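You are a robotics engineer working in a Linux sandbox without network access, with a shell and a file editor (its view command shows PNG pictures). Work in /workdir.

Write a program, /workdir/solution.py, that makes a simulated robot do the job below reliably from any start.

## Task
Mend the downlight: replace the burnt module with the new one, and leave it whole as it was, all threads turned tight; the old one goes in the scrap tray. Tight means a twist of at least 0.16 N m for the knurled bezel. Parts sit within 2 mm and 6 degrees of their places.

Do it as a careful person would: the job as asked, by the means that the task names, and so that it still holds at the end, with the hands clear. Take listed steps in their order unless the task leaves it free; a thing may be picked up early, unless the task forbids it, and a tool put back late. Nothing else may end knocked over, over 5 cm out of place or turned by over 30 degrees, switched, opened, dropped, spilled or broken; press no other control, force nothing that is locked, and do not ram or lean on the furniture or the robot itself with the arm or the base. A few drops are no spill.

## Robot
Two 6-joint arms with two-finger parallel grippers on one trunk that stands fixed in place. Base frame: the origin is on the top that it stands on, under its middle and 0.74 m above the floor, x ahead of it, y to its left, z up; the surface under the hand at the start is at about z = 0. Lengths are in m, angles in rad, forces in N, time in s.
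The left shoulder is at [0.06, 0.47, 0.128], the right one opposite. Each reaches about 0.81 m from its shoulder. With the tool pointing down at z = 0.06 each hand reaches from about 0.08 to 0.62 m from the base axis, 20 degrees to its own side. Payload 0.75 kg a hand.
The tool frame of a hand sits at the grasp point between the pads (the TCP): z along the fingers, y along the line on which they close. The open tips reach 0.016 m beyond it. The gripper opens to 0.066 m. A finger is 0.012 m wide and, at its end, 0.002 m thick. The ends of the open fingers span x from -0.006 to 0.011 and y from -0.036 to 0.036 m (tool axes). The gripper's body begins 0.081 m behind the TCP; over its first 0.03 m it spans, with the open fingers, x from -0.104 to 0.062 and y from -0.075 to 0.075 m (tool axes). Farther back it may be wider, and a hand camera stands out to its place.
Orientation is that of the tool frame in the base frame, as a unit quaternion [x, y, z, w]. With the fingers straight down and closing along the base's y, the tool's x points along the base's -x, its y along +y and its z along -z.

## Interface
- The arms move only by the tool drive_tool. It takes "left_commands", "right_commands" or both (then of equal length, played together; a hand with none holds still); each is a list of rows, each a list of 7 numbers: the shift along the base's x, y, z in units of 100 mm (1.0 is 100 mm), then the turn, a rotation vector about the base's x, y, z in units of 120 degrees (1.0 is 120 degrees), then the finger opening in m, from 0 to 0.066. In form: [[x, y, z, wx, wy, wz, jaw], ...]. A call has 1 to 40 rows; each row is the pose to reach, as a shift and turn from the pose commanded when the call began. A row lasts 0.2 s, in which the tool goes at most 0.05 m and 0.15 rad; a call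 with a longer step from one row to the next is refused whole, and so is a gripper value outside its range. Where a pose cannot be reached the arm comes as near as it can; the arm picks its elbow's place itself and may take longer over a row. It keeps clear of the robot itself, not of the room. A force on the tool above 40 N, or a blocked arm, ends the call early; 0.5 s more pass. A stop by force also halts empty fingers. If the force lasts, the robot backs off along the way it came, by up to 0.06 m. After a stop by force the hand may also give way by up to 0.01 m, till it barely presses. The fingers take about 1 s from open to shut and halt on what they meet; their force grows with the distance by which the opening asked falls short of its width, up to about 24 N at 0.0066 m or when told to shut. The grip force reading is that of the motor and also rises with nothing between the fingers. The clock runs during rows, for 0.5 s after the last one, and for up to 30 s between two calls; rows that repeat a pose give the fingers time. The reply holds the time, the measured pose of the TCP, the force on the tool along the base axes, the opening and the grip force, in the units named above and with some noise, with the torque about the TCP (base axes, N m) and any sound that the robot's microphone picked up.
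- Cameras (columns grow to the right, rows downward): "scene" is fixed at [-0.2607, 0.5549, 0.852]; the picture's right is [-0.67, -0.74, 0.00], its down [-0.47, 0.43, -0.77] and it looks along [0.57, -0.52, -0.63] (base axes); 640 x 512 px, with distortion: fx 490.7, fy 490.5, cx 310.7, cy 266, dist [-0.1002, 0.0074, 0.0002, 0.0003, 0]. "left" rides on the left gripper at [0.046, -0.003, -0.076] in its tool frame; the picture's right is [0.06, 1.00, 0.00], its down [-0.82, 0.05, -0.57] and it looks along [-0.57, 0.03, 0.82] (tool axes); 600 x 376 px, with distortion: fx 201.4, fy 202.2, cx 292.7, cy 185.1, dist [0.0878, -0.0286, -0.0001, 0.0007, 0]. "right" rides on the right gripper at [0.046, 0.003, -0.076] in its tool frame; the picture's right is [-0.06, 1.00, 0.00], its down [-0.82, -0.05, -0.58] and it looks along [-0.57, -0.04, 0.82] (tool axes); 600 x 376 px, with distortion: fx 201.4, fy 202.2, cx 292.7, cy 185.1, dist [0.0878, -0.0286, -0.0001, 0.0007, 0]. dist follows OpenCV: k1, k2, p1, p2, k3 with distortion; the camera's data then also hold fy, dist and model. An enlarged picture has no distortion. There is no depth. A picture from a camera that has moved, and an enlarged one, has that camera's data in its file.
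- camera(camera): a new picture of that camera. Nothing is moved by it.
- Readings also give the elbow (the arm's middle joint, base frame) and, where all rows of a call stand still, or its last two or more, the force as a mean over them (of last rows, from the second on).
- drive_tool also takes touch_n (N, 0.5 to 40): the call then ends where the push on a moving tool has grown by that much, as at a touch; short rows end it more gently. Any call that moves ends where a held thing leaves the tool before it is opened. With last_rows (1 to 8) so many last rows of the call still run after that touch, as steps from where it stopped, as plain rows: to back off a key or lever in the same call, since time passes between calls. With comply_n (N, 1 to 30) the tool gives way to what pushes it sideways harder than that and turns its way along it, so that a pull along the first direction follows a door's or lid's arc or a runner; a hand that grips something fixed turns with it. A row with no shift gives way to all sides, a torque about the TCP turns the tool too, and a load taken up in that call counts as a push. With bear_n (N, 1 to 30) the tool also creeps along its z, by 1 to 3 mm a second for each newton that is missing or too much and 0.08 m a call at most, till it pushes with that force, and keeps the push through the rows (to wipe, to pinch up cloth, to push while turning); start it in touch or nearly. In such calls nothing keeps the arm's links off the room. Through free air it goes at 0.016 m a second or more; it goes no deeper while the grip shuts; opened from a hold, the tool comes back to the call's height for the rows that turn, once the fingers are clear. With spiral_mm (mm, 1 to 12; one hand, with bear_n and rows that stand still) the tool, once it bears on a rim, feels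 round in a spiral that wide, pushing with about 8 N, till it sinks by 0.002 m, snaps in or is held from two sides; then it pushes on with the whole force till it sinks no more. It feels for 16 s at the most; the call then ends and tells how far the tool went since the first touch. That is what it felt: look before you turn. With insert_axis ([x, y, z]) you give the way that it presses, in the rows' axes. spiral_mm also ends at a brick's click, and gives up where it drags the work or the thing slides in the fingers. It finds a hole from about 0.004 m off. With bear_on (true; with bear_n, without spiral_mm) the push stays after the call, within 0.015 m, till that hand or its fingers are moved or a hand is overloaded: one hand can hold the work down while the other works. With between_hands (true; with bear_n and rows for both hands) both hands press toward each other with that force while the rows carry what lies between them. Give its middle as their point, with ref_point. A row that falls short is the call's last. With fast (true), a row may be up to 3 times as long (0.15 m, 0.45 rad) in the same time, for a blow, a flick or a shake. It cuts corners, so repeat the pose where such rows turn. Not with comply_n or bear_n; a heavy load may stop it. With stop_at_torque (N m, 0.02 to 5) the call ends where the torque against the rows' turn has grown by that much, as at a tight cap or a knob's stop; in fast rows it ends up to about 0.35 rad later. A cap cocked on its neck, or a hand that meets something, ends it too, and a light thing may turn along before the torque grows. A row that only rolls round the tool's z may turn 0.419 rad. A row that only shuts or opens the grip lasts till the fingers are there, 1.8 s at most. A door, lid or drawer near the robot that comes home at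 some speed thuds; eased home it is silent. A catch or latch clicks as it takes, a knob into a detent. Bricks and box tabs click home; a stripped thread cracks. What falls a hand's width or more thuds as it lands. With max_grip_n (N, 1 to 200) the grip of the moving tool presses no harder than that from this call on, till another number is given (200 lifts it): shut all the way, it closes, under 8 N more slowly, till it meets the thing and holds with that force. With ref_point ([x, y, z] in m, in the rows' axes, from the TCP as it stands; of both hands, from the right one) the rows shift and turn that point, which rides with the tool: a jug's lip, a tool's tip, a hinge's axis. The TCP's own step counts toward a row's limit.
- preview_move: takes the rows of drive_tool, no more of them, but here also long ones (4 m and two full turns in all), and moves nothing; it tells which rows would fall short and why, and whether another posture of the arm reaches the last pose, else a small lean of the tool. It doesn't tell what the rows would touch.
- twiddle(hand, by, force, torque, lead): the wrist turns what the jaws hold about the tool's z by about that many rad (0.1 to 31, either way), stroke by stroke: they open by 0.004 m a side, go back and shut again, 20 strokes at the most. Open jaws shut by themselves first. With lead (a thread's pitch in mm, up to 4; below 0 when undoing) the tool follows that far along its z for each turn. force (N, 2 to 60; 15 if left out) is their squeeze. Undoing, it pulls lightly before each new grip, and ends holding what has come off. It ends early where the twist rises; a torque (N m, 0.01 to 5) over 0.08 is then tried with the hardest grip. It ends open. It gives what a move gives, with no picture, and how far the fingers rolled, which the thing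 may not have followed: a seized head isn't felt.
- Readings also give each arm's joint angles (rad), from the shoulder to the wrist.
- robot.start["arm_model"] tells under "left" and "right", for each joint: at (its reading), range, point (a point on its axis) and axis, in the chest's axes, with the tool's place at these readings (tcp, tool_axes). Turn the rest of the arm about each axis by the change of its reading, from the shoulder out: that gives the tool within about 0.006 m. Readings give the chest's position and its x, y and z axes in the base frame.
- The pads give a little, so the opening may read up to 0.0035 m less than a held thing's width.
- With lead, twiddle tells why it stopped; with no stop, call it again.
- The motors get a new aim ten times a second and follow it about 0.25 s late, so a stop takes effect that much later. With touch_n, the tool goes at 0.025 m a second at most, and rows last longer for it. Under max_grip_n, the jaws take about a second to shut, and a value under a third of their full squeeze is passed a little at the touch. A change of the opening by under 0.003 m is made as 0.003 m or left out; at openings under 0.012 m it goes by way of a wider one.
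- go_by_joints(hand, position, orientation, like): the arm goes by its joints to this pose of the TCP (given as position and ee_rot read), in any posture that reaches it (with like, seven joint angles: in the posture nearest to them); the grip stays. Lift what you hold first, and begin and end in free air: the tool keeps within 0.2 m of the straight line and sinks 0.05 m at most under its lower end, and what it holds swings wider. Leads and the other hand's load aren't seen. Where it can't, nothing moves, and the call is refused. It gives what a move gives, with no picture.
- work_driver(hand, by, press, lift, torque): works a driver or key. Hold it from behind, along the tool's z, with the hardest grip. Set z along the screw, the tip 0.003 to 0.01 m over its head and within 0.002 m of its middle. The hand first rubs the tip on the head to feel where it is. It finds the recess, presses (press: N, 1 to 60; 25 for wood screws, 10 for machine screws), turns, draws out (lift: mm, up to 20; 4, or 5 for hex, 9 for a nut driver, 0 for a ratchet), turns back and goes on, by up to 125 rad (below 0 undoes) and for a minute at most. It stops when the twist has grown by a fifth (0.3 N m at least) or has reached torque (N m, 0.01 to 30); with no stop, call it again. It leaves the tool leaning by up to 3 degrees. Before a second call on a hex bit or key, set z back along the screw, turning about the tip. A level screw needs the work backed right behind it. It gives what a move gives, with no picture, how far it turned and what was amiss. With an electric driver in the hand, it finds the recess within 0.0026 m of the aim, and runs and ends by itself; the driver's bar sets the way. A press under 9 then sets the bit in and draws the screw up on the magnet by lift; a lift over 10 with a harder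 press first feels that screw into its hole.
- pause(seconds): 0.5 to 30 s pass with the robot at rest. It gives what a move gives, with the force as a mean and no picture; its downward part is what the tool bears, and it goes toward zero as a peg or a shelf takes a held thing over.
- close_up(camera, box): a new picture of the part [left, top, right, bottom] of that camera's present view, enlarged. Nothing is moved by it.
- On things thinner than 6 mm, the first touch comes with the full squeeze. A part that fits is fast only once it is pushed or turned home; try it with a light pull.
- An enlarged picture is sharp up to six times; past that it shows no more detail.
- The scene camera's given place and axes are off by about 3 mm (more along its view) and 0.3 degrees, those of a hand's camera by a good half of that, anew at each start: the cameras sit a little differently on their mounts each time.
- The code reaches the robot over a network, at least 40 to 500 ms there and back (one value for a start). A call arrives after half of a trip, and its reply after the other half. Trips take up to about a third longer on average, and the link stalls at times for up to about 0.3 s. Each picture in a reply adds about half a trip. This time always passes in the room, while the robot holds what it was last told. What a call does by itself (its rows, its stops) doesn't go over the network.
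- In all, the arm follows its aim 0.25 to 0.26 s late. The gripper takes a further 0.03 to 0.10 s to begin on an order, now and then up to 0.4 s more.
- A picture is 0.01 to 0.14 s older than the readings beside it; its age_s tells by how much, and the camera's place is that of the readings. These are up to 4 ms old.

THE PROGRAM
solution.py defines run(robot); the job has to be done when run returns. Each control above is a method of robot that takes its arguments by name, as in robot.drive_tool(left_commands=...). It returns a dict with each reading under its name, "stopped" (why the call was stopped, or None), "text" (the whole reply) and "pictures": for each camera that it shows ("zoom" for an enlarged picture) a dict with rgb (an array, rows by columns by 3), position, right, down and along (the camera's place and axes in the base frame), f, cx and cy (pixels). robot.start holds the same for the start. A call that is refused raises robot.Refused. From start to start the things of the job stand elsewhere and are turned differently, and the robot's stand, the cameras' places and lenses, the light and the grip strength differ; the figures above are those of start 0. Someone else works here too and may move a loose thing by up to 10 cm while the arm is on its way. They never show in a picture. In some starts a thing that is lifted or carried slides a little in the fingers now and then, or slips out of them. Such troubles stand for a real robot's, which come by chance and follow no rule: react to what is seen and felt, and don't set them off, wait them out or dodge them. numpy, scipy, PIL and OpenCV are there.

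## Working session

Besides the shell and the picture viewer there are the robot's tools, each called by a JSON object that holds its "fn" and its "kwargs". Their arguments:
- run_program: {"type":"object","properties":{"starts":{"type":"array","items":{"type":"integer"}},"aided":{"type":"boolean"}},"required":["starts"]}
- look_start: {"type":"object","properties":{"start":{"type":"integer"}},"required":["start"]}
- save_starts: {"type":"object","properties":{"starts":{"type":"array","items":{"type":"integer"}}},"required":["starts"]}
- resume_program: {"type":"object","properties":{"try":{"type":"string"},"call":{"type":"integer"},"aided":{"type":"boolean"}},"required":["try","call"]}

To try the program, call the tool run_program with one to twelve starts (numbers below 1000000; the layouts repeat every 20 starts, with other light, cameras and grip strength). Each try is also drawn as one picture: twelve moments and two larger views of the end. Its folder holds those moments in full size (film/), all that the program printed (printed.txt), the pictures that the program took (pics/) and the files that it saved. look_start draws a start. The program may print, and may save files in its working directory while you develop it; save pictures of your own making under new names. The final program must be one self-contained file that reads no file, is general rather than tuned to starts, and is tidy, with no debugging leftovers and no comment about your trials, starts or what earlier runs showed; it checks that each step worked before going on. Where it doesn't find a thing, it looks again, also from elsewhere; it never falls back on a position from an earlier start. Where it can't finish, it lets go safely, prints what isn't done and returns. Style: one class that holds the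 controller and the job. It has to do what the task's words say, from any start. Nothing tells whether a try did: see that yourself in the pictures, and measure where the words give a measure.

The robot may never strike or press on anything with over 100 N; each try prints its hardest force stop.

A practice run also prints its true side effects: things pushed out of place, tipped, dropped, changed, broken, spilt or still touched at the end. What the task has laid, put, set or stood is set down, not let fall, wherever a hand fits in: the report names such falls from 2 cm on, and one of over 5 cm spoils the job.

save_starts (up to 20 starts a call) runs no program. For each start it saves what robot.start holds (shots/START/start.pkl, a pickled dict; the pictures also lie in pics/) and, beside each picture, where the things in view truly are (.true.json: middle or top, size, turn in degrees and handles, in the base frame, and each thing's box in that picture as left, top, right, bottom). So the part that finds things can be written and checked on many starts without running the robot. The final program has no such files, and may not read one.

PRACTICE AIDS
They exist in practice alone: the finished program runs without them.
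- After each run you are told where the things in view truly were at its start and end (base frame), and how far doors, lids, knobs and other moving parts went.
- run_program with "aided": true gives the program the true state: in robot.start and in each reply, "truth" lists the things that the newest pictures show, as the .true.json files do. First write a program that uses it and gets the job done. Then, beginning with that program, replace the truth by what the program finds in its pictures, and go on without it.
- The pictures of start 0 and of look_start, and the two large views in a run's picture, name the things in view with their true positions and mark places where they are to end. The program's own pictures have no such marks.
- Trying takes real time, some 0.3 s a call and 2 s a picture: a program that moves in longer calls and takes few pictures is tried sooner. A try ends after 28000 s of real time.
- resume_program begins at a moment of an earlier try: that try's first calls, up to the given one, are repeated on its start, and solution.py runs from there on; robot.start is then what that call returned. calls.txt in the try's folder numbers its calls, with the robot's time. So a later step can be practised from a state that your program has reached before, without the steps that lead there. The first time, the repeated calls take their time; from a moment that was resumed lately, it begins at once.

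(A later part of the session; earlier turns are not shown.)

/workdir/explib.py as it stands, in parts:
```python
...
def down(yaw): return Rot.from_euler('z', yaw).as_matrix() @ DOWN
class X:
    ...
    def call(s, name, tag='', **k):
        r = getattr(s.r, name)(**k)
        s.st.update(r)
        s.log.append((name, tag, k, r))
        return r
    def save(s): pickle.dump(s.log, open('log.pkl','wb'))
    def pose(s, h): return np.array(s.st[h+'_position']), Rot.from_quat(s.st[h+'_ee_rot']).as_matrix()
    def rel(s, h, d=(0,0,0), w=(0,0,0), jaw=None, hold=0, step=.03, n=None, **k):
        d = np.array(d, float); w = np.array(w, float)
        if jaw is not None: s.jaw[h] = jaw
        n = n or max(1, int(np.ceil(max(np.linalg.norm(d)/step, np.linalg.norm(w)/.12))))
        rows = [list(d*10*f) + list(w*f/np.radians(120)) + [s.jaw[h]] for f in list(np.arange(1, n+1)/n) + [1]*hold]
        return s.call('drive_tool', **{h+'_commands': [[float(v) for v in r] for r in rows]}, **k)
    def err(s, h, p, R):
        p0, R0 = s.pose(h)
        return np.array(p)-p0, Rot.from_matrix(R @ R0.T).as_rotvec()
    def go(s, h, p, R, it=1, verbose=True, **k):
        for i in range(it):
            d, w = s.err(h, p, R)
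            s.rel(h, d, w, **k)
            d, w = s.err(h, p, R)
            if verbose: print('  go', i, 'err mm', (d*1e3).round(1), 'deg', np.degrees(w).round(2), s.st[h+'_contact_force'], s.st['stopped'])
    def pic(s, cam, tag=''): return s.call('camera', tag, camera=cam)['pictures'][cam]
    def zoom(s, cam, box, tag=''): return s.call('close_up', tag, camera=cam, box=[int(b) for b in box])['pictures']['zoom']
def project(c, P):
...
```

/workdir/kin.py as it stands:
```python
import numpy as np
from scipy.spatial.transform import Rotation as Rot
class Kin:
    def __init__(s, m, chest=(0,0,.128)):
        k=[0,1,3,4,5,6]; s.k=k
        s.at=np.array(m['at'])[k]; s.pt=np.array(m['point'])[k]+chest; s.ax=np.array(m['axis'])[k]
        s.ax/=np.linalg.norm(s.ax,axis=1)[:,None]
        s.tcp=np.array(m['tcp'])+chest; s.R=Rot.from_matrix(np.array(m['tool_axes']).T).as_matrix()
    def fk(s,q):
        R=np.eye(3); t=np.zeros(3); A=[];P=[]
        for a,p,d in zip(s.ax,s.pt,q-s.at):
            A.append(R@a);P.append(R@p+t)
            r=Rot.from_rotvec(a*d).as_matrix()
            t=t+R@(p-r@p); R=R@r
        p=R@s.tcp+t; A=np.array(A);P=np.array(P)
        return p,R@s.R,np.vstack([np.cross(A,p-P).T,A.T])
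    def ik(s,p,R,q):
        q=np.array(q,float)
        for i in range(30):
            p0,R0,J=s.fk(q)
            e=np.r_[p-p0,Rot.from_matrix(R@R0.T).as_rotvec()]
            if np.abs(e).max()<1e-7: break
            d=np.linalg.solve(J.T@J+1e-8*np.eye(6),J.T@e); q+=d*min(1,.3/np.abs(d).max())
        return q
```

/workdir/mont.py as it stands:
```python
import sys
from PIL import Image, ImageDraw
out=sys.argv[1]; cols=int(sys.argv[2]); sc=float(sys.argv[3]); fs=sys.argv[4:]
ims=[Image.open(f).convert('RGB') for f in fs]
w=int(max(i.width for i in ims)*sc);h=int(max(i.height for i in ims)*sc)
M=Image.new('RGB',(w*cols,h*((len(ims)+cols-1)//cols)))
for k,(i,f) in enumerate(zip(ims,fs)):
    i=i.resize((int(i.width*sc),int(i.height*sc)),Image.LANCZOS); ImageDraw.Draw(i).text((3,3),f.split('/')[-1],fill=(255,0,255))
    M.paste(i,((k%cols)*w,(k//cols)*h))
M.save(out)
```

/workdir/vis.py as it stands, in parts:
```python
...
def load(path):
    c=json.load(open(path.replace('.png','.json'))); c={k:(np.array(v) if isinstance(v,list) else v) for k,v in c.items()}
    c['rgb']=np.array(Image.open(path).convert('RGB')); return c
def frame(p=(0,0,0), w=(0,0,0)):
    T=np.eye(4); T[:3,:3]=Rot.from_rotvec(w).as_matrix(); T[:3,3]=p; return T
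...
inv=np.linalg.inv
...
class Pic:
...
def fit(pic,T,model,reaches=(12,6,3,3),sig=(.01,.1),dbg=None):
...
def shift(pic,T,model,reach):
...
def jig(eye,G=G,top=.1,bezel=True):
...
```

```bash
cd /workdir; sed -i "s/^G=dict(px.*/G=dict(px=.045,py=.070,pz=.008,bx=.022,by0=.0271,by1=.0501,bz=.0307,rho=.0015,br=.0284,btop=.0994,ba=.0185)/" vis.py; cat > an2.py <<'E'
import pickle,sys
from vis import *; from kin import *
st=pickle.load(open('shots/0/start.pkl','rb'))
log=pickle.load(open(sys.argv[1]+'/log.pkl','rb'))
K=Kin(st['arm_model']['right'])
c=np.zeros(6);q0=None;rows={};cam={}
for n,tag,k,r in log:
    if n=='close_up':
        p=Pic(r['pictures']['zoom']); T=inv(p.T)@frame((.367,-.15,0)); T=shift(p,T,jig,60); T,g,nn=fit(p,T,jig)
        C=frame((.367,-.15,0))@inv(T); Tt=frame(last['right_position'],Rot.from_quat(last['right_ee_rot']).as_rotvec())
        Tc=C@inv(p.T)@Tt
        cam.setdefault(j,[]).append(np.r_[(Tc[:3,3]-Tt[:3,3])*1e3,np.degrees(Rot.from_matrix(C[:3,:3]@p.T[:3,:3].T).as_rotvec()),g].round(2))
        continue
    last=r
    q=np.array(r['right_joint angles'])[K.k]
    if isinstance(tag,str): q0=q; continue
    c+=tag; j=np.abs(tag).argmax()
    p,R,J=K.fk(q); tau=J.T@np.r_[r['right_contact_force'],r['right_ft_torque']]
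    rows.setdefault(j,[]).append((c[j],*(q-q0),tau[j]))
for j in rows:
    a=np.array(rows[j]); print('joint',j)
    print(' c',(a[:,0]*1e3).round().astype(int).tolist()); print(' q',(a[:,1+j]*1e3).round().astype(int).tolist()); print(' tau',(a[:,-1]*100).round().astype(int).tolist())
    print(' others range',(np.ptp(a[:,1:7],axis=0)*1e3).round()); print(np.array(cam[j]))
E
python an2.py runs/005_start0
```

```text
joint 0
 c [3, 6, 9, 12, 15, 18, 21, 24, 21, 18, 15, 12, 9, 6, 3, 0, -3, -6, -9, -12, -15, -18, -21, -24, -21, -18, -15, -12, -9, -6, -3, 0, 3, 6, 9, 12, 15, 18, 21, 24, 21, 18, 15, 12, 9, 6, 3, 0]
 q [0, 0, 0, 0, 2, 6, 7, 11, 11, 11, 11, 11, 7, 6, 2, -1, -5, -8, -8, -12, -15, -19, -21, -24, -24, -24, -24, -24, -24, -22, -19, -17, -14, -10, -7, -3, 0, 2, 6, 7, 7, 7, 7, 7, 7, 2, -1, -1]
 tau [0, 25, -24, 21, 17, -43, -5, -35, -9, 4, -9, -8, 45, 34, -12, 37, 5, 4, 21, 5, 3, 60, 36, -13, -45, -13, -10, 14, 18, -67, -16, -13, -6, -4, -24, -41, 17, 16, -20, -24, -9, -13, 28, 78, -4, 17, 34, 27]
 others range [35.  3.  1.  2. 10. 12.]
[[  2.53  -3.17   0.32  -2.88   0.1    0.12 319.  ]
 [  2.51  -3.25   0.32  -2.89   0.07   0.12 312.  ]
 [  2.65  -3.26   0.32  -2.89   0.13   0.11 316.  ]
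 [  2.35  -3.11   0.35  -2.9    0.16   0.13 315.  ]
 [  2.22  -2.97   0.09  -2.91   0.13   0.11 308.  ]
 [  2.35  -3.3    0.23  -2.9    0.1    0.13 310.  ]
 [  2.31  -3.23   0.3   -2.87   0.1    0.12 312.  ]
 [  2.41  -3.15   0.36  -2.87   0.08   0.13 314.  ]]
joint 1
 c [3, 6, 9, 12, 15, 18, 21, 24, 21, 18, 15, 12, 9, 6, 3, 0, -3, -6, -9, -12, -15, -18, -21, -24, -21, -18, -15, -12, -9, -6, -3, 0, 3, 6, 9, 12, 15, 18, 21, 24, 21, 18, 15, 12, 9, 6, 3, 0]
 q [5, 5, 5, 12, 14, 15, 19, 22, 22, 22, 22, 22, 22, 22, 22, 22, 21, 19, 17, 7, 7, 7, 1, -4, -4, -6, -6, -6, -6, -6, -6, 0, 1, 1, 3, 5, 12, 14, 21, 24, 24, 24, 24, 24, 24, 24, 24, 22]
 tau [-10, -32, -5, 43, 7, 5, 26, -5, 18, 33, 1, 29, 17, 27, -2, 9, 23, 46, 87, -9, 38, 60, 4, -10, -43, -3, -7, 11, 2, -18, -16, 44, -47, -44, -21, -21, 4, -28, -7, 39, -10, 66, -9, -3, 28, 29, -7, 39]
 others range [ 5. 30.  6.  1. 14.  2.]
[[  2.39  -3.29   0.38  -2.86   0.13   0.15 307.  ]
 [  2.37  -3.23   0.43  -2.87   0.12   0.14 308.  ]
 [  2.34  -3.27   0.1   -2.86   0.12   0.12 312.  ]
 [  2.4   -3.29   0.06  -2.88   0.08   0.1  311.  ]
 [  2.54  -3.09   0.21  -2.85   0.07   0.12 305.  ]
 [  2.35  -3.16   0.42  -2.89   0.09   0.1  305.  ]
 [  2.5   -3.24   0.31  -2.9    0.11   0.13 313.  ]
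 [  2.41  -3.26   0.38  -2.89   0.11   0.17 305.  ]]
joint 2
 c [3, 6, 9, 12, 15, 18, 21, 24, 21, 18, 15, 12, 9, 6, 3, 0, -3, -6, -9, -12, -15, -18, -21, -24, -21, -18, -15, -12, -9, -6, -3, 0, 3, 6, 9, 12, 15, 18, 21, 24, 21, 18, 15, 12, 9, 6, 3, 0]
 q [-9, -5, -5, -3, 0, 4, 5, 14, 14, 14, 9, 9, 7, 5, -2, -3, -9, -9, -10, -12, -16, -19, -24, -26, -26, -28, -28, -24, -23, -16, -14, -12, -12, -9, -2, -2, -2, 4, 4, 7, 9, 9, 9, 7, 5, 5, 2, 0]
 tau [-80, -157, -27, -108, -122, -77, -61, -116, -26, 69, 68, 9, 22, 92, 59, 59, 106, 33, 80, 58, 77, 58, 99, 69, 9, -20, -7, -64, -131, -83, -119, -9, -56, -125, -100, -12, -65, -92, -18, -60, -59, 31, 49, 104, -37, 59, 72, -35]
 others range [ 0.  8. 42.  5. 11.  0.]
[[  2.77  -3.19   0.24  -2.9    0.17   0.18 314.  ]
 [  2.39  -3.16   0.26  -2.9    0.15   0.14 318.  ]
 [  2.64  -3.18   0.    -2.86   0.14   0.12 315.  ]
 [  2.57  -3.09   0.06  -2.87   0.18   0.07 320.  ]
 [  2.45  -3.17   0.07  -2.88   0.14   0.07 314.  ]
 [  2.29  -3.36   0.13  -2.88   0.13   0.11 311.  ]
 [  2.54  -3.2    0.13  -2.91   0.15   0.13 315.  ]
 [  2.73  -3.31   0.32  -2.9    0.17   0.18 315.  ]]
joint 3
 c [3, 6, 9, 12, 15, 18, 21, 24, 21, 18, 15, 12, 9, 6, 3, 0, -3, -6, -9, -12, -15, -18, -21, -24, -21, -18, -15, -12, -9, -6, -3, 0, 3, 6, 9, 12, 15, 18, 21, 24, 21, 18, 15, 12, 9, 6, 3, 0]
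 q [0, 0, 7, 9, 9, 16, 16, 24, 24, 19, 19, 14, 14, 14, 5, 3, 3, -2, -2, -7, -12, -12, -17, -17, -17, -17, -17, -17, -9, -9, -9, 0, 0, 7, 7, 7, 16, 16, 16, 24, 24, 19, 19, 19, 12, 12, 7, 7]
 tau [9, 18, -4, 2, -3, -8, -5, 1, 7, 10, 22, -7, 5, 12, -15, 9, 27, -4, 11, -1, 2, -1, 10, -3, 14, 9, -6, -22, 3, -1, -9, -13, 0, -9, 0, -3, 22, -16, -13, 6, -3, -2, 13, 12, 3, 3, 3, -1]
 others range [ 0.  4.  9. 41.  9.  0.]
[[  2.31  -3.29   0.14  -2.88   0.14   0.14 315.  ]
 [  2.7   -3.12   0.43  -2.89   0.16   0.15 317.  ]
 [  2.6   -3.21   0.16  -2.89   0.15   0.11 319.  ]
 [  2.49  -3.33   0.21  -2.89   0.13   0.09 313.  ]
 [  2.54  -3.12   0.35  -2.9    0.08   0.11 310.  ]
 [  2.6   -3.34   0.15  -2.89   0.14   0.12 312.  ]
 [  2.43  -3.26   0.19  -2.89   0.11   0.13 308.  ]
 [  2.48  -3.4   -0.02  -2.9    0.1    0.16 304.  ]]
joint 4
 c [3, 6, 9, 12, 15, 18, 21, 24, 21, 18, 15, 12, 9, 6, 3, 0, -3, -6, -9, -12, -15, -18, -21, -24, -21, -18, -15, -12, -9, -6, -3, 0, 3, 6, 9, 12, 15, 18, 21, 24, 21, 18, 15, 12, 9, 6, 3, 0]
 q [4, 4, 4, 4, 14, 14, 12, 21, 21, 14, 12, 12, 4, 4, 4, -5, -7, -7, -10, -14, -14, -24, -24, -24, -24, -24, -24, -17, -17, -9, -9, -2, -2, -2, 2, 2, 11, 12, 12, 19, 19, 21, 12, 12, 12, 4, 4, 4]
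 tau [37, 21, -9, 6, 44, -2, -19, 29, 32, 11, 4, 41, -40, -2, 11, -31, 0, 5, -3, 17, 5, -39, 1, 12, 11, -3, -41, 19, -29, 34, 12, 29, 12, -40, -34, -6, 14, -10, -39, 24, 40, 42, -4, -1, 44, -17, 39, 51]
 others range [ 0.  0.  2.  2. 45.  0.]
[[  2.43  -3.13   0.39  -2.91   0.09   0.12 312.  ]
 [  2.59  -3.21   0.11  -2.91   0.15   0.13 321.  ]
 [  2.33  -3.24   0.13  -2.87   0.13   0.12 315.  ]
 [  2.28  -3.25  -0.05  -2.89   0.13   0.13 307.  ]
 [  2.14  -3.05   0.2   -2.88   0.09   0.11 304.  ]
 [  2.46  -3.21   0.31  -2.9    0.09   0.12 310.  ]
 [  2.31  -3.24   0.44  -2.89   0.09   0.13 316.  ]
 [  2.24  -3.21   0.32  -2.92   0.09   0.11 311.  ]]
joint 5
 c [3, 6, 9, 12, 15, 18, 21, 24, 21, 18, 15, 12, 9, 6, 3, 0, -3, -6, -9, -12, -15, -18, -21, -24, -21, -18, -15, -12, -9, -6, -3, 0, 3, 6, 9, 12, 15, 18, 21, 24, 21, 18, 15, 12, 9, 6, 3, 0]
 q [-12, -12, -12, -10, 0, 0, 0, 2, 2, 2, 2, 2, 2, -1, -1, -5, -8, -8, -12, -14, -17, -21, -22, -22, -22, -22, -22, -22, -22, -22, -21, -21, -21, -10, -10, -10, -10, 2, 2, 2, 2, 2, 2, 2, 2, -1, -1, -5]
 tau [-7, -3, 0, -5, -6, -4, -7, -5, -6, -2, -3, -3, -1, 2, 4, 6, 6, 5, 4, 0, 5, 7, 4, 3, 4, 6, 1, -2, 1, 2, -4, -8, -7, -5, -3, -5, -2, -6, -2, -1, -2, -5, -3, -1, 0, 4, 3, 4]
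 others range [ 2.  0.  3.  0. 11. 24.]
[[  2.29  -3.11   0.37  -2.88   0.08   0.12 308.  ]
 [  2.35  -3.33   0.24  -2.89   0.1    0.12 304.  ]
 [  2.35  -3.08   0.18  -2.89   0.08   0.12 308.  ]
 [  2.43  -3.05   0.15  -2.9    0.12   0.11 309.  ]
 [  2.34  -3.01   0.17  -2.9    0.1    0.11 309.  ]
 [  2.41  -3.08   0.07  -2.9    0.12   0.11 312.  ]
 [  2.61  -3.34   0.13  -2.88   0.14   0.13 318.  ]
 [  2.46  -3.28   0.31  -2.89   0.12   0.13 315.  ]]
```

```bash
cd /workdir; cat > e3.py <<'E'
def run(robot):
    x = X(robot); h='right'; K=Kin(robot.start['arm_model'][h])
    J = np.array([0.367,-0.15,0])
    x.go(h, J+[0,0,.14], down(0), it=2)
    rng=np.random.default_rng(0)
    def path(D, d, w):
        q=np.array(x.st[h+'_joint angles'])[K.k]; p0,R0,_=K.fk(q); rows=[]
        for dq in D:
            p1,R1,_=K.fk(q+dq)
            rows.append([float(v) for v in np.r_[(p1-p0+d)*10,(Rot.from_rotvec(w)*Rot.from_matrix(R1@R0.T)).as_rotvec()/np.radians(120),.066]])
        x.call('drive_tool',right_commands=rows)
    A=np.array([.018,-.030,-.022,.018,.022,.025])
    S=np.array([.010,.016,.010,.009,.009,.013])
    for name,D in [('detour1',[A,A,0*A]),('detour3',[A,A,A*.6,A*.3,0*A]),('small',[.7*A,.7*A,0*A]),('degauss',[S*f for f in (1.5,-1.3,1.1,-.9,.7,-.5,0)]),('degauss2',[S*f for f in (1.3,1.3,-1,-1,.7,.7,-.4,-.4,0)])]:
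        print(name)
        for t in range(4):
            p=J+[0,0,.14]+rng.uniform(-.004,.004,3); o=[]
            for i in range(5):
                d,w=x.err(h,p,down(0)); g=1 if i<2 else .7
                path(D,d*g,w*g); d,w=x.err(h,p,down(0)); o.append('%5.1f%5.1f%5.1f (%.1f)'%(*(d*1e3),np.degrees(np.linalg.norm(w))))
            print(' |'.join(o))
    x.save()
E
cat explib.py kin.py e3.py > solution.py
```

```text
(no output)
```

{"fn": "run_program", "kwargs": {"starts": [0], "aided": true}}

```text
start 0: the program ran to its end; ended at 172 s after 102 calls; force stops 0; side effects: none; picture: runs/006_start0/film.png
truly, at the start (base frame, m): new module middle [0.236, -0.304, 0.008], turned 68.0 degrees; frosted lens middle [0.367, -0.15, 0.091], turned -90.0 degrees; knurled bezel middle [0.367, -0.15, 0.074], turned -90.0 degrees; scrap tray top [0.357, 0.135, 0.004], turned -87.0 degrees; leaflet middle [0.551, -0.249, 0.133], turned -87.0 degrees; screw holder middle [0.267, 0.71, 0.008], turned -90.0 degrees; scrap tray middle [0.357, 0.135, 0.018], turned -87.0 degrees
truly, at the end (base frame, m): new module middle [0.236, -0.304, 0.008], turned 68.0 degrees; frosted lens middle [0.367, -0.15, 0.091], turned -90.0 degrees; knurled bezel middle [0.367, -0.15, 0.074], turned -90.0 degrees; scrap tray top [0.357, 0.135, 0.004], turned -87.0 degrees; leaflet middle [0.551, -0.249, 0.133], turned -87.0 degrees; scrap tray middle [0.357, 0.135, 0.018], turned -87.0 degrees; screw holder middle [0.267, 0.71, 0.008], turned -90.0 degrees
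  go 0 err mm [5.9 2.4 2.4] deg [ 0.46 -0.46  0.23] [-2.6, -2.7, -1.2] None
  go 1 err mm [-0.8 -1.3  0.2] deg [-0.11  0.11 -0.34] [-2.8, -2.5, -1.8] None
detour1
 -2.4 -1.9 -5.1 (1.2) |  0.9 -1.5 -0.3 (0.2) |  0.2 -1.8  0.0 (0.3) | -0.4  1.4 -0.1 (0.2) | -0.3  1.2 -0.5 (0.1)
  0.0 -1.0  1.3 (0.1) |  1.3  1.0 -0.6 (0.2) |  0.0  0.1  0.0 (0.2) |  0.6  0.8 -0.1 (0.3) |  1.9  1.1  2.7 (0.5)
 -2.9  0.3 -1.5 (0.7) |  2.0 -0.1  0.5 (0.6) |  1.5 -1.0  0.2 (0.3) | -2.3 -1.8  0.0 (0.3) | -0.7 -0.1 -1.7 (0.3)
 -0.4  0.6  0.2 (0.2) |  0.6 -0.5 -0.1 (0.3) |  1.3  0.6 -0.2 (0.4) |  1.0 -0.3 -1.0 (0.2) | -0.6 -0.4 -0.7 (0.2)
detour3
 -1.1  0.3  1.5 (0.3) |  0.3 -0.7  0.8 (0.2) |  0.5  0.5 -0.6 (0.3) | -0.0  0.6 -0.3 (0.4) |  0.2 -0.2  0.4 (0.2)
 -0.7 -0.3  0.6 (0.2) |  0.3  0.5  0.5 (0.3) |  0.6 -0.4 -1.4 (0.2) |  0.4  0.7 -0.8 (0.3) | -0.2 -0.2  2.0 (0.4)
 -1.4  0.7 -2.8 (0.5) |  1.5 -0.5  1.2 (0.4) |  0.1  0.4  0.7 (0.6) | -0.1 -1.2 -0.7 (0.4) | -0.4  0.6 -0.6 (0.2)
  0.4 -1.0 -0.4 (0.4) | -0.2  0.8  0.3 (0.4) | -0.3  0.6  1.2 (0.2) |  0.9 -0.0 -1.2 (0.2) | -0.0 -1.1  0.8 (0.2)
small
 -0.8  0.9  1.9 (0.2) |  0.7  0.7  1.4 (0.3) | -0.1 -0.5 -0.6 (0.3) | -0.4 -0.5  0.7 (0.4) |  0.0  1.0  0.2 (0.3)
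 -0.9 -0.7 -1.9 (0.4) |  1.3  0.1  1.0 (0.4) |  0.6 -0.2  0.5 (0.4) |  0.3 -0.0  0.6 (0.3) | -0.4  0.4  0.8 (0.1)
 -0.1 -0.3 -1.0 (0.2) |  0.1 -0.1 -0.2 (0.1) |  0.5  0.2 -0.6 (0.2) | -0.3  0.0 -1.7 (0.3) |  0.0  1.0 -0.1 (0.2)
 -0.4  0.2 -1.2 (0.3) |  1.1  0.0  0.3 (0.4) |  0.4 -1.1  1.2 (0.2) | -0.3  0.4  0.9 (0.3) | -1.2 -0.6  0.7 (0.3)
degauss
 -0.5  4.4  8.3 (1.6) | -0.3 -1.3  0.4 (0.3) |  1.2 -1.8 -0.1 (0.1) | -1.9 -0.3 -1.5 (0.6) | -0.1  0.8 -0.4 (0.2)
  0.3 -1.3  0.2 (0.2) | -0.0  0.1 -0.8 (0.3) |  0.7  0.1 -0.4 (0.1) |  1.7  1.2  1.2 (0.4) | -0.2  1.2 -0.3 (0.2)
 -0.5 -1.6 -1.5 (0.7) |  1.0  0.2  1.3 (0.5) |  0.1 -0.3  1.8 (0.3) | -0.6  1.8  1.6 (0.5) | -1.7 -1.5 -1.7 (0.5)
  1.8  0.6  0.4 (0.4) | -1.0  0.0 -0.6 (0.5) | -0.2  0.7 -0.4 (0.4) |  0.1 -1.2  0.3 (0.2) |  0.3 -0.3 -0.3 (0.3)
degauss2
 -0.6  1.8  0.8 (0.0) |  1.1 -1.6 -2.9 (0.5) | -0.0  1.1  0.7 (0.2) | -1.2 -1.4  0.2 (0.1) | -0.5 -0.2 -1.2 (0.3)
  1.3  0.8 -0.0 (0.4) | -0.5  0.8  2.0 (0.4) | -1.7 -0.8  1.0 (0.2) |  0.5  0.3 -1.3 (0.2) | -1.2 -1.2 -0.1 (0.3)
  0.8  1.1  0.5 (0.4) | -0.0  0.0 -1.0 (0.3) |  1.0  1.1  0.1 (0.3) |  0.9  0.4  0.6 (0.2) | -1.0 -1.3 -0.5 (0.3)
  1.8  1.3 -0.2 (0.2) | -0.7 -1.3  1.2 (0.2) | -1.7 -0.1 -1.4 (0.4) | -1.3  0.3  1.0 (0.3) |  0.2 -0.1 -2.4 (0.2)
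```

```bash
cd /workdir; cat > ctl.py <<'E'
class Y(X):
    def __init__(s,robot):
        super().__init__(robot)
        am=robot.start.get('arm_model') or AM
        s.K={h:Kin(am[h]) for h in ('left','right')}
        s.dp={h:np.zeros(3) for h in s.K}; s.dR={h:np.eye(3) for h in s.K}
    def readT(s,h):
        p,R=s.pose(h); T=np.eye(4); T[:3,:3]=R; T[:3,3]=p; return T
    def trueT(s,h):
        T=s.readT(h); T[:3,3]+=s.dp[h]; T[:3,:3]=s.dR[h]@T[:3,:3]; return T
    def err(s,h,p,R):
        T=s.trueT(h); return np.array(p)-T[:3,3], Rot.from_matrix(R@T[:3,:3].T).as_rotvec()
    def fix(s,h,J,model=jig,box=(170,0,430,163),reach=60,tag=''):
        p=Pic(s.zoom(h,box,tag)); M=inv(s.readT(h))@p.T
        T=inv(s.trueT(h)@M)@J; T=shift(p,T,model,reach); T,g,n=fit(p,T,model)
        W=J@inv(T)@inv(M); R=s.readT(h)
        s.dp[h]=W[:3,3]-R[:3,3]; s.dR[h]=W[:3,:3]@R[:3,:3].T
        print('fix',g,n,(s.dp[h]*1e3).round(1),np.degrees(Rot.from_matrix(s.dR[h]).as_rotvec()).round(2))
    def land(s,h,p,R,tol=.0007,n=8):
        K=s.K[h]; A=.7*np.array([.018,-.030,-.022,.018,.022,.025])
        for i in range(n):
            d,w=s.err(h,p,R)
            if np.linalg.norm(d[:2])<tol and abs(d[2])<.002 and np.linalg.norm(w)<.012: break
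            g=1 if np.linalg.norm(d)>.002 else .6; d=d*g; w=w*g
            q=np.array(s.st[h+'_joint angles'])[K.k]; p0,R0,_=K.fk(q); rows=[]
            for dq in (A,A,0*A):
                p1,R1,_=K.fk(q+dq)
                rows.append([float(v) for v in np.r_[(p1-p0+d)*10,(Rot.from_rotvec(w)*Rot.from_matrix(R1@R0.T)).as_rotvec()/np.radians(120),s.jaw[h]]])
            s.call('drive_tool',**{h+'_commands':rows})
        d,w=s.err(h,p,R); print('land',i,(d*1e3).round(1),np.degrees(w).round(1))
    def say(s,h,t=''):
        T=s.trueT(h); print(t,'p',(T[:3,3]*1e3).round(1),'tilt',np.degrees(T[:2,2]).round(1),'yaw',np.degrees(np.arctan2(-T[1,0],-T[0,0])).round(1),'F',s.st[h+'_contact_force'],'M',s.st[h+'_ft_torque'],'w',s.st[h+'_grip_width'],s.st[h+'_grasp_force'],s.st['stopped'])
    def extra(s,r): print('   >>',[l for l in r['text'].split('\n') if not l.startswith(('left_','right_','chest','clock'))])
    def scene(s,P,half=.07,tag=''):
        c=s.sc; u=project(c,P)[0]; k=half*c['f']/np.linalg.norm(P-c['position'])
        return s.zoom('scene',[u[0]-k*1.25,u[1]-k,u[0]+k*1.25,u[1]+k],tag)
E
cat > e4.py <<'E'
def run(robot):
    x = Y(robot); h='right'; x.sc=robot.start['pictures']['scene']
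    Jp = np.array([0.367,-0.15,0]); J=frame(Jp)
    try:
        x.go(h, Jp+[0,0,.14], down(0), it=2); x.fix(h,J)
        x.go(h, Jp+[0,0,.125], down(0)); x.land(h, Jp+[0,0,.125], down(0)); x.fix(h,J); x.land(h, Jp+[0,0,.125], down(0))
        x.go(h, Jp+[0,0,.088], down(0), step=.01); x.say(h,'down')
        x.pic(h); x.scene(Jp+[0,0,.07],tag='before')
        r=x.rel(h,jaw=0.0); x.say(h,'shut'); x.extra(r)
        x.pic(h); x.zoom(h,[180,60,420,260]); x.scene(Jp+[0,0,.07])
        for i in range(8):
            r=x.call('twiddle',hand=h,by=-6.28,lead=-1.5,force=20); x.say(h,'tw'); x.extra(r)
            x.scene(Jp+[0,0,.07]); x.pic(h)
            if x.st[h+'_grip_width']<.06: break
    finally: x.save()
E
cat explib.py kin.py vis.py ctl.py e4.py > solution.py
```

```text
(no output)
```

{"fn": "run_program", "kwargs": {"starts": [0], "aided": true}}

```text
start 0: the program ran to its end; ended at 353 s after 39 calls; force stops 0; side effects: none; picture: runs/007_start0/film.png
truly, at the start (base frame, m): new module middle [0.236, -0.304, 0.008], turned 68.0 degrees; frosted lens middle [0.367, -0.15, 0.091], turned -90.0 degrees; knurled bezel middle [0.367, -0.15, 0.074], turned -90.0 degrees; scrap tray top [0.357, 0.135, 0.004], turned -87.0 degrees; leaflet middle [0.551, -0.249, 0.133], turned -87.0 degrees; screw holder middle [0.267, 0.71, 0.008], turned -90.0 degrees; scrap tray middle [0.357, 0.135, 0.018], turned -87.0 degrees
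truly, at the end (base frame, m): new module middle [0.236, -0.304, 0.008], turned 68.0 degrees; frosted lens middle [0.367, -0.15, 0.091], turned -90.0 degrees; knurled bezel middle [0.367, -0.15, 0.079], turned 41.0 degrees; scrap tray top [0.357, 0.135, 0.004], turned -87.0 degrees; leaflet middle [0.551, -0.249, 0.133], turned -87.0 degrees; scrap tray middle [0.357, 0.135, 0.018], turned -87.0 degrees; screw holder middle [0.267, 0.71, 0.008], turned -90.0 degrees
  go 0 err mm [5.7 2.6 2.3] deg [ 0.34 -0.34 -0.11] [-2.5, -2.7, -1.2] None
  go 1 err mm [-0.8 -1.3  1.2] deg [ 0.11 -0.11  0.23] [-2.8, -2.5, -1.8] None
fix 284 299 [ 2.5 -3.1  0.1] [-2.88  0.19  0.25]
  go 0 err mm [-2.4 -1.7  5.1] deg [ 0.36  0.03 -0.25] [2.3, 3.5, -0.2] None
land 3 [-0.4  0.1 -1.3] [ 0.   0.  -0.1]
fix 266 281 [ 2.3 -3.4 -0.3] [-2.88  0.35  0.42]
land 0 [-0.2  0.4 -0.9] [ 0.  -0.1 -0.3]
  go 0 err mm [-0.5  1.5 -0.8] deg [ 0.02 -0.02 -0.3 ] [-0.5, 0.6, 1.3] None
down p [ 367.5 -151.5   88.8] tilt [-0. -0.] yaw 0.3 F [-0.5, 0.6, 1.3] M [-0.02, 0.01, 0.05] w 0.066 0.1 None
shut p [ 367.3 -148.7   88. ] tilt [-0.   0.7] yaw 0.3 F [0.9, 3.1, 2.0] M [0.22, 0.02, 0.02] w 0.0563 23.8 None
   >> ["right joints allow a turn about the tool's z of: [2.269, -3.84]"]
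tw p [ 369.3 -144.6   76.1] tilt [ 0.5 -0.9] yaw -138.2 F [1.2, 0.7, 0.7] M [-0.01, 0.03, 0.0] w 0.066 0.0 None
   >> ['fingers rolled: -2.723', 'strokes: 5']
tw p [ 370.5 -144.2   77.8] tilt [ 0.9 -0.2] yaw 39.6 F [1.0, 0.9, 0.0] M [-0.04, 0.04, -0.03] w 0.066 0.0 None
   >> ['fingers rolled: -6.283', 'strokes: 4']
tw p [ 364.9 -148.8   75.3] tilt [0.8 0.2] yaw 38.4 F [0.7, -0.2, -0.5] M [-0.03, 0.04, 0.01] w 0.066 0.1 None
   >> ['fingers rolled: -6.283', 'strokes: 4']
tw p [ 365.2 -148.    74.5] tilt [1.  0.1] yaw 36.1 F [1.8, 2.0, 0.7] M [-0.08, 0.0, -0.02] w 0.066 0.0 None
   >> ['fingers rolled: -6.283', 'strokes: 4']
tw p [ 364.7 -148.8   76.6] tilt [ 0.5 -0.2] yaw 34.4 F [1.4, 0.5, 0.7] M [-0.07, 0.0, 0.02] w 0.066 0.1 None
   >> ['fingers rolled: -6.283', 'strokes: 4']
tw p [ 364.3 -149.6   74. ] tilt [ 0.1 -0.3] yaw 32.6 F [-0.7, -1.4, -1.4] M [0.05, -0.02, -0.01] w 0.066 0.0 None
   >> ['fingers rolled: -6.283', 'strokes: 4']
tw p [ 364.4 -149.4   73.7] tilt [-0.4 -0.2] yaw 31.2 F [-0.9, -1.1, -0.3] M [0.01, -0.04, -0.02] w 0.066 0.1 None
   >> ['fingers rolled: -6.283', 'strokes: 4']
tw p [ 365.6 -149.    77.1] tilt [-0.5 -0.3] yaw 29.5 F [-0.7, -2.0, 0.2] M [0.03, -0.03, 0.04] w 0.066 0.0 None
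   >> ['fingers rolled: -6.283', 'strokes: 4']
```

```bash
cd /workdir; d=$(ls -d runs/* | tail -1); cat $d/printed.txt; ls $d/pics/*.png; cat $d/calls.txt | tail -32
```

```text
  go 0 err mm [5.7 2.6 2.3] deg [ 0.34 -0.34 -0.11] [-2.5, -2.7, -1.2] None
  go 1 err mm [-0.8 -1.3  1.2] deg [ 0.11 -0.11  0.23] [-2.8, -2.5, -1.8] None
fix 284 299 [ 2.5 -3.1  0.1] [-2.88  0.19  0.25]
  go 0 err mm [-2.4 -1.7  5.1] deg [ 0.36  0.03 -0.25] [2.3, 3.5, -0.2] None
land 3 [-0.4  0.1 -1.3] [ 0.   0.  -0.1]
fix 266 281 [ 2.3 -3.4 -0.3] [-2.88  0.35  0.42]
land 0 [-0.2  0.4 -0.9] [ 0.  -0.1 -0.3]
  go 0 err mm [-0.5  1.5 -0.8] deg [ 0.02 -0.02 -0.3 ] [-0.5, 0.6, 1.3] None
down p [ 367.5 -151.5   88.8] tilt [-0. -0.] yaw 0.3 F [-0.5, 0.6, 1.3] M [-0.02, 0.01, 0.05] w 0.066 0.1 None
shut p [ 367.3 -148.7   88. ] tilt [-0.   0.7] yaw 0.3 F [0.9, 3.1, 2.0] M [0.22, 0.02, 0.02] w 0.0563 23.8 None
   >> ["right joints allow a turn about the tool's z of: [2.269, -3.84]"]
tw p [ 369.3 -144.6   76.1] tilt [ 0.5 -0.9] yaw -138.2 F [1.2, 0.7, 0.7] M [-0.01, 0.03, 0.0] w 0.066 0.0 None
   >> ['fingers rolled: -2.723', 'strokes: 5']
tw p [ 370.5 -144.2   77.8] tilt [ 0.9 -0.2] yaw 39.6 F [1.0, 0.9, 0.0] M [-0.04, 0.04, -0.03] w 0.066 0.0 None
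   >> ['fingers rolled: -6.283', 'strokes: 4']
tw p [ 364.9 -148.8   75.3] tilt [0.8 0.2] yaw 38.4 F [0.7, -0.2, -0.5] M [-0.03, 0.04, 0.01] w 0.066 0.1 None
   >> ['fingers rolled: -6.283', 'strokes: 4']
tw p [ 365.2 -148.    74.5] tilt [1.  0.1] yaw 36.1 F [1.8, 2.0, 0.7] M [-0.08, 0.0, -0.02] w 0.066 0.0 None
   >> ['fingers rolled: -6.283', 'strokes: 4']
tw p [ 364.7 -148.8   76.6] tilt [ 0.5 -0.2] yaw 34.4 F [1.4, 0.5, 0.7] M [-0.07, 0.0, 0.02] w 0.066 0.1 None
   >> ['fingers rolled: -6.283', 'strokes: 4']
tw p [ 364.3 -149.6   74. ] tilt [ 0.1 -0.3] yaw 32.6 F [-0.7, -1.4, -1.4] M [0.05, -0.02, -0.01] w 0.066 0.0 None
   >> ['fingers rolled: -6.283', 'strokes: 4']
tw p [ 364.4 -149.4   73.7] tilt [-0.4 -0.2] yaw 31.2 F [-0.9, -1.1, -0.3] M [0.01, -0.04, -0.02] w 0.066 0.1 None
   >> ['fingers rolled: -6.283', 'strokes: 4']
tw p [ 365.6 -149.    77.1] tilt [-0.5 -0.3] yaw 29.5 F [-0.7, -2.0, 0.2] M [0.03, -0.03, 0.04] w 0.066 0.0 None
   >> ['fingers rolled: -6.283', 'strokes: 4']
runs/007_start0/pics/000_left.png
runs/007_start0/pics/000_right.png
runs/007_start0/pics/000_scene.png
runs/007_start0/pics/003_zoom.png
runs/007_start0/pics/009_zoom.png
runs/007_start0/pics/011_right.png
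runs/007_start0/pics/012_zoom.png
runs/007_start0/pics/015_right.png
runs/007_start0/pics/016_zoom.png
runs/007_start0/pics/017_zoom.png
runs/007_start0/pics/020_zoom.png
runs/007_start0/pics/021_right.png
runs/007_start0/pics/024_zoom.png
runs/007_start0/pics/025_right.png
runs/007_start0/pics/028_zoom.png
runs/007_start0/pics/029_right.png
runs/007_start0/pics/032_zoom.png
runs/007_start0/pics/033_right.png
runs/007_start0/pics/036_zoom.png
runs/007_start0/pics/037_right.png
runs/007_start0/pics/040_zoom.png
runs/007_start0/pics/041_right.png
runs/007_start0/pics/044_zoom.png
runs/007_start0/pics/045_right.png
runs/007_start0/pics/048_zoom.png
runs/007_start0/pics/049_right.png
8 7.7 s close_up
9 9.3 s drive_tool
10 9.4 s camera
11 9.5 s close_up
12 11.1 s drive_tool
13 11.2 s camera
14 11.3 s close_up
15 11.4 s close_up
16 77.2 s twiddle
17 77.3 s close_up
18 77.5 s camera
19 130.0 s twiddle
20 130.1 s close_up
21 130.2 s camera
22 167.9 s twiddle
23 168.0 s close_up
24 168.1 s camera
25 204.5 s twiddle
26 204.6 s close_up
27 204.8 s camera
28 241.6 s twiddle
29 241.7 s close_up
30 241.9 s camera
31 278.2 s twiddle
32 278.3 s close_up
33 278.4 s camera
34 315.5 s twiddle
35 315.6 s close_up
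36 315.7 s camera
37 352.3 s twiddle
38 352.4 s close_up
39 352.5 s camera
```

```bash
cd /workdir; python mont.py mine/m2.png 4 .6 runs/007_start0/pics/0{12,15,16,17,20,21,24,28,32,36,48,49}_*.png
```

```text
(no output)
```

View /workdir/mine/m2.png

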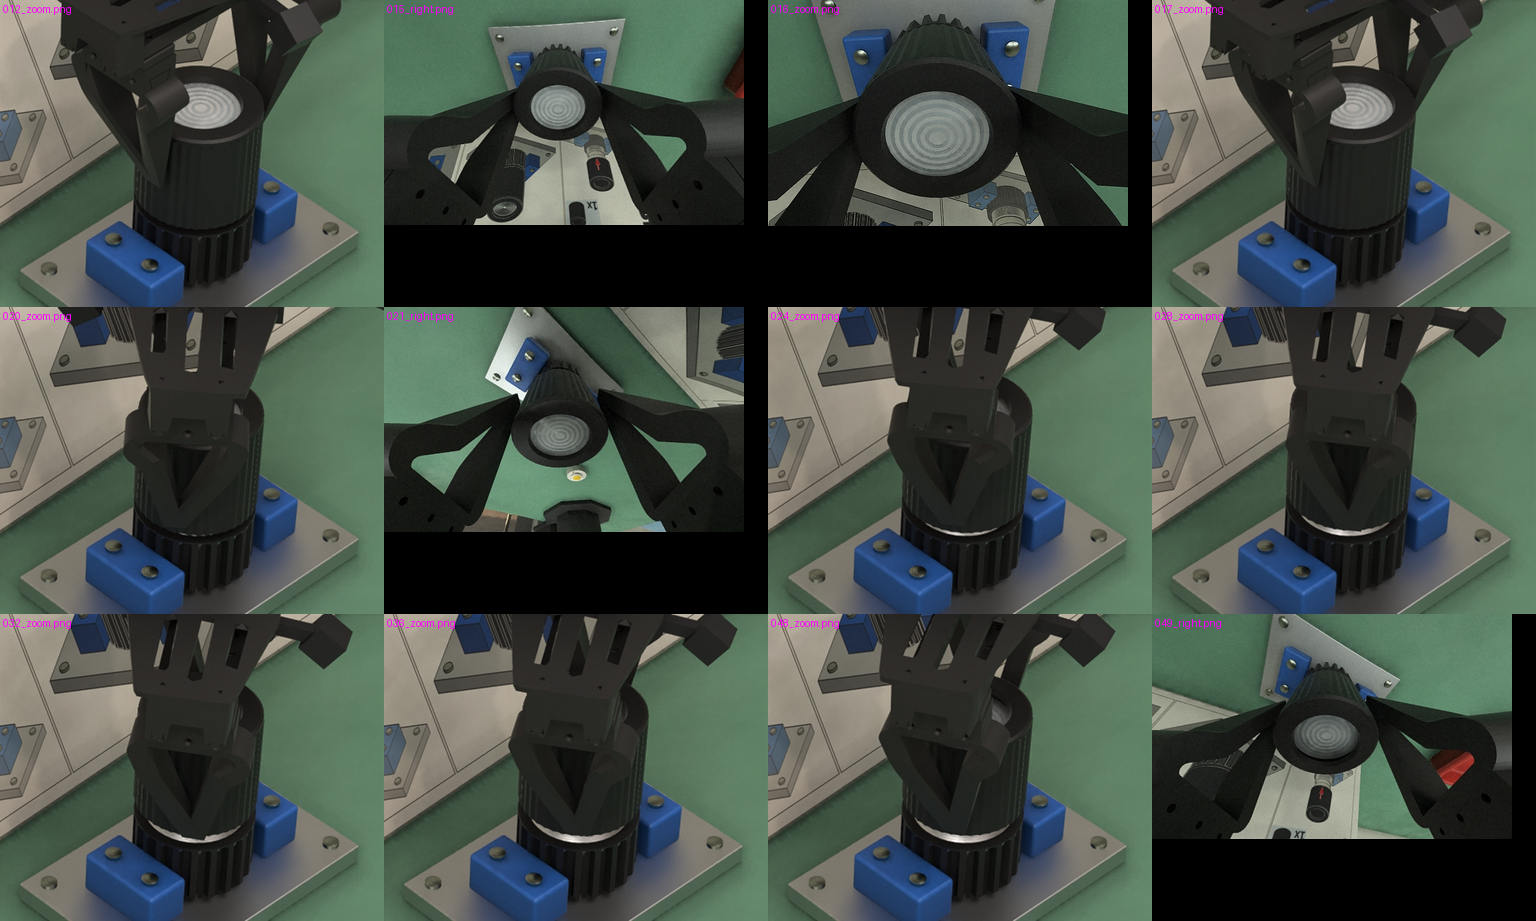

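```bash
cd /workdir; python - <<'E'
import pickle,numpy as np
d=pickle.load(open('shots/0/start.pkl','rb'))
sc={k:v for k,v in d['pictures']['scene'].items() if k!='rgb'}
open('const0.py','w').write('from numpy import array\nAM=%r\nSC=%r\n'%(d['arm_model'],sc))
E
cat > e5.py <<'E'
def run(robot):
    x = Y(robot); h='right'; x.sc=SC
    Jp = np.array([0.367,-0.15,0]); J=frame(Jp)
    x.dp[h]=np.array([2.3,-3.4,-.3])/1e3; x.dR[h]=Rot.from_rotvec(np.radians([-2.88,.35,.42])).as_matrix()
    x.call('pause',seconds=.5); x.jaw[h]=.066
    try:
        x.rel(h,[0,0,.055],step=.015); x.say(h)
        x.go(h, Jp+[0,0,.13], down(0)); x.land(h, Jp+[0,0,.13], down(0)); x.fix(h,J,lambda e:jig(e,bezel=False,top=.105)); x.land(h, Jp+[0,0,.13], down(0))
        x.go(h, Jp+[0,0,.093], down(0), step=.01); x.say(h,'down')
        r=x.rel(h,jaw=0.0); x.say(h,'shut'); x.extra(r)
        for i in range(18):
            r=x.rel(h,[0,0,.004],touch_n=15); x.say(h,'up'); 
            if i%3==2: x.scene(Jp+[0,0,.08]); x.pic(h)
            if r['stopped']: x.extra(r); break
    finally: x.save()
E
cat explib.py kin.py vis.py const0.py ctl.py e5.py > solution.py
```

```text
(no output)
```

{"fn": "resume_program", "kwargs": {"try": "runs/007_start0", "call": 27, "aided": true}}

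```text
start 0: the program ran to its end; ended at 232 s after 39 calls; force stops 0; side effects: wr bezel is still touched; picture: runs/008_start0/film.png
truly, at the start (base frame, m): new module middle [0.236, -0.304, 0.008], turned 68.0 degrees; frosted lens middle [0.367, -0.15, 0.091], turned -90.0 degrees; knurled bezel middle [0.367, -0.15, 0.074], turned -90.0 degrees; scrap tray top [0.357, 0.135, 0.004], turned -87.0 degrees; leaflet middle [0.551, -0.249, 0.133], turned -87.0 degrees; screw holder middle [0.267, 0.71, 0.008], turned -90.0 degrees; scrap tray middle [0.357, 0.135, 0.018], turned -87.0 degrees
truly, at the end (base frame, m): new module middle [0.236, -0.304, 0.008], turned 68.0 degrees; round reflector middle [0.365, -0.154, 0.083], turned -83.0 degrees; frosted lens middle [0.365, -0.156, 0.094], turned -86.0 degrees; knurled bezel middle [0.366, -0.154, 0.135], turned 50.0 degrees; burnt module middle [0.365, -0.152, 0.071], turned -84.0 degrees; scrap tray top [0.357, 0.135, 0.004], turned -87.0 degrees; leaflet middle [0.551, -0.249, 0.133], turned -87.0 degrees; scrap tray middle [0.357, 0.135, 0.018], turned -87.0 degrees; screw holder middle [0.267, 0.71, 0.008], turned -90.0 degrees
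13 219 [ 2.4 -3.3 -0.2] [-2.9   0.33  0.39]
land 0 [-0.1  0.5  0.1] [0.  0.  0.1]
  go 0 err mm [-0.3  0.6 -1.2] deg [0.03 0.13 0.06] [-0.4, 1.3, 1.6] None
down p [ 367.3 -150.6   94.2] tilt [ 0.1 -0. ] yaw -0.1 F [-0.4, 1.3, 1.6] M [-0.01, 0.02, -0.07] w 0.066 0.0 None
shut p [ 366.5 -148.8   93.4] tilt [0.1 0.2] yaw 0.1 F [0.8, 2.3, 4.8] M [-0.1, 0.0, -0.04] w 0.0561 23.8 None
   >> ["right joints allow a turn about the tool's z of: [2.269, -3.84]"]
up p [ 366.5 -148.9   93.4] tilt [0.  0.2] yaw 0.0 F [1.0, 2.2, 1.3] M [0.07, -0.12, -0.07] w 0.0561 24.1 None
up p [ 365.7 -148.9   94. ] tilt [-0.2  0.2] yaw 0.0 F [1.4, 2.2, -2.4] M [0.18, -0.18, -0.04] w 0.0561 23.4 None
up p [ 364.9 -149.4   95.7] tilt [-0.7 -0. ] yaw -0.1 F [-0.2, 3.1, -3.4] M [0.19, -0.13, -0.08] w 0.0561 24.2 None
up p [ 363.9 -149.9   97.2] tilt [-0.9 -0.4] yaw 0.0 F [1.3, 2.7, -1.8] M [0.2, -0.05, -0.03] w 0.0561 23.9 None
up p [ 363.9 -150.6   99.6] tilt [-1.1 -0.7] yaw 0.1 F [0.8, 2.3, -3.9] M [0.14, -0.05, 0.01] w 0.0561 23.0 None
up p [ 363.7 -151.4  102. ] tilt [-1.2 -1.1] yaw 0.2 F [-0.4, 1.9, -2.1] M [0.12, -0.02, -0.03] w 0.0559 23.4 None
up p [ 363.7 -151.8  104.2] tilt [-1.5 -1.3] yaw 0.2 F [1.1, 1.5, -2.0] M [0.09, -0.03, -0.03] w 0.0559 24.0 None
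up p [ 363.6 -152.3  107.1] tilt [-1.6 -1.5] yaw 0.2 F [0.6, 1.0, -3.4] M [0.09, 0.0, -0.04] w 0.0559 24.3 None
up p [ 363.1 -153.   111. ] tilt [-1.6 -1.6] yaw 0.2 F [-0.4, 0.9, -2.8] M [0.03, -0.01, -0.03] w 0.0559 23.6 None
up p [ 364.  -152.5  115.5] tilt [-1.6 -1.6] yaw 0.2 F [-0.2, 0.3, -2.6] M [0.07, 0.01, -0.03] w 0.0559 23.8 None
up p [ 363.9 -153.2  119.8] tilt [-1.6 -1.6] yaw 0.2 F [-0.6, 0.1, -2.2] M [0.07, -0.05, 0.0] w 0.0559 23.7 None
up p [ 365.  -152.9  124.1] tilt [-1.6 -1.6] yaw 0.2 F [-0.4, 0.7, -3.2] M [0.02, -0.01, -0.05] w 0.0559 23.5 None
up p [ 364.8 -153.1  127.5] tilt [-1.6 -1.6] yaw 0.2 F [-0.4, 0.7, -2.6] M [0.07, -0.01, 0.01] w 0.0559 24.0 None
up p [ 365.1 -152.7  132.1] tilt [-1.5 -1.6] yaw 0.2 F [-0.1, -0.2, -2.9] M [0.06, 0.01, 0.0] w 0.0559 24.0 None
up p [ 364.7 -153.2  136.2] tilt [-1.5 -1.6] yaw 0.2 F [0.1, -0.3, -2.7] M [0.03, -0.03, -0.03] w 0.0559 24.4 None
up p [ 364.9 -153.2  139.6] tilt [-1.6 -1.6] yaw 0.2 F [0.1, 0.0, -3.2] M [0.02, 0.01, 0.0] w 0.0559 23.5 None
up p [ 365.6 -152.6  144.6] tilt [-1.5 -1.5] yaw 0.2 F [0.0, -0.9, -3.4] M [0.06, -0.02, 0.0] w 0.0559 24.0 None
up p [ 365.6 -152.7  147.7] tilt [-1.6 -1.6] yaw 0.3 F [0.3, 0.2, -3.3] M [0.06, -0.01, 0.02] w 0.0559 24.4 None
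```

```bash
cd /workdir; d=$(ls -d runs/* | tail -1); echo $d; head -12 $d/printed.txt; ls $d/pics/*.png | tr '\n' ' '; tail -3 $d/calls.txt;  python mont.py mine/m2.png 4 .6 $(ls $d/pics/*.png | tail -12)
```

```text
runs/008_start0
 p [ 363.4 -150.   119.8] tilt [-0.  -0.9] yaw 36.2 F [-0.8, -0.2, -1.1] M [0.02, -0.03, 0.01] w 0.066 0.1 None
  go 0 err mm [-1.6  0.5 -0.5] deg [ 2.3   2.18 -0.14] [0.0, -1.0, -2.6] None
land 3 [-0.   0.6  0.2] [ 0. -0.  0.]
fix 213 219 [ 2.4 -3.3 -0.2] [-2.9   0.33  0.39]
land 0 [-0.1  0.5  0.1] [0.  0.  0.1]
  go 0 err mm [-0.3  0.6 -1.2] deg [0.03 0.13 0.06] [-0.4, 1.3, 1.6] None
down p [ 367.3 -150.6   94.2] tilt [ 0.1 -0. ] yaw -0.1 F [-0.4, 1.3, 1.6] M [-0.01, 0.02, -0.07] w 0.066 0.0 None
shut p [ 366.5 -148.8   93.4] tilt [0.1 0.2] yaw 0.1 F [0.8, 2.3, 4.8] M [-0.1, 0.0, -0.04] w 0.0561 23.8 None
   >> ["right joints allow a turn about the tool's z of: [2.269, -3.84]"]
up p [ 366.5 -148.9   93.4] tilt [0.  0.2] yaw 0.0 F [1.0, 2.2, 1.3] M [0.07, -0.12, -0.07] w 0.0561 24.1 None
up p [ 365.7 -148.9   94. ] tilt [-0.2  0.2] yaw 0.0 F [1.4, 2.2, -2.4] M [0.18, -0.18, -0.04] w 0.0561 23.4 None
up p [ 364.9 -149.4   95.7] tilt [-0.7 -0. ] yaw -0.1 F [-0.2, 3.1, -3.4] M [0.19, -0.13, -0.08] w 0.0561 24.2 None
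runs/008_start0/pics/034_right.png runs/008_start0/pics/041_zoom.png runs/008_start0/pics/048_zoom.png runs/008_start0/pics/049_right.png runs/008_start0/pics/053_zoom.png runs/008_start0/pics/054_right.png runs/008_start0/pics/058_zoom.png runs/008_start0/pics/059_right.png runs/008_start0/pics/063_zoom.png runs/008_start0/pics/064_right.png runs/008_start0/pics/069_zoom.png runs/008_start0/pics/070_right.png runs/008_start0/pics/074_zoom.png runs/008_start0/pics/075_right.png 64 231.8 s drive_tool
65 231.9 s close_up
66 232.1 s camera
```

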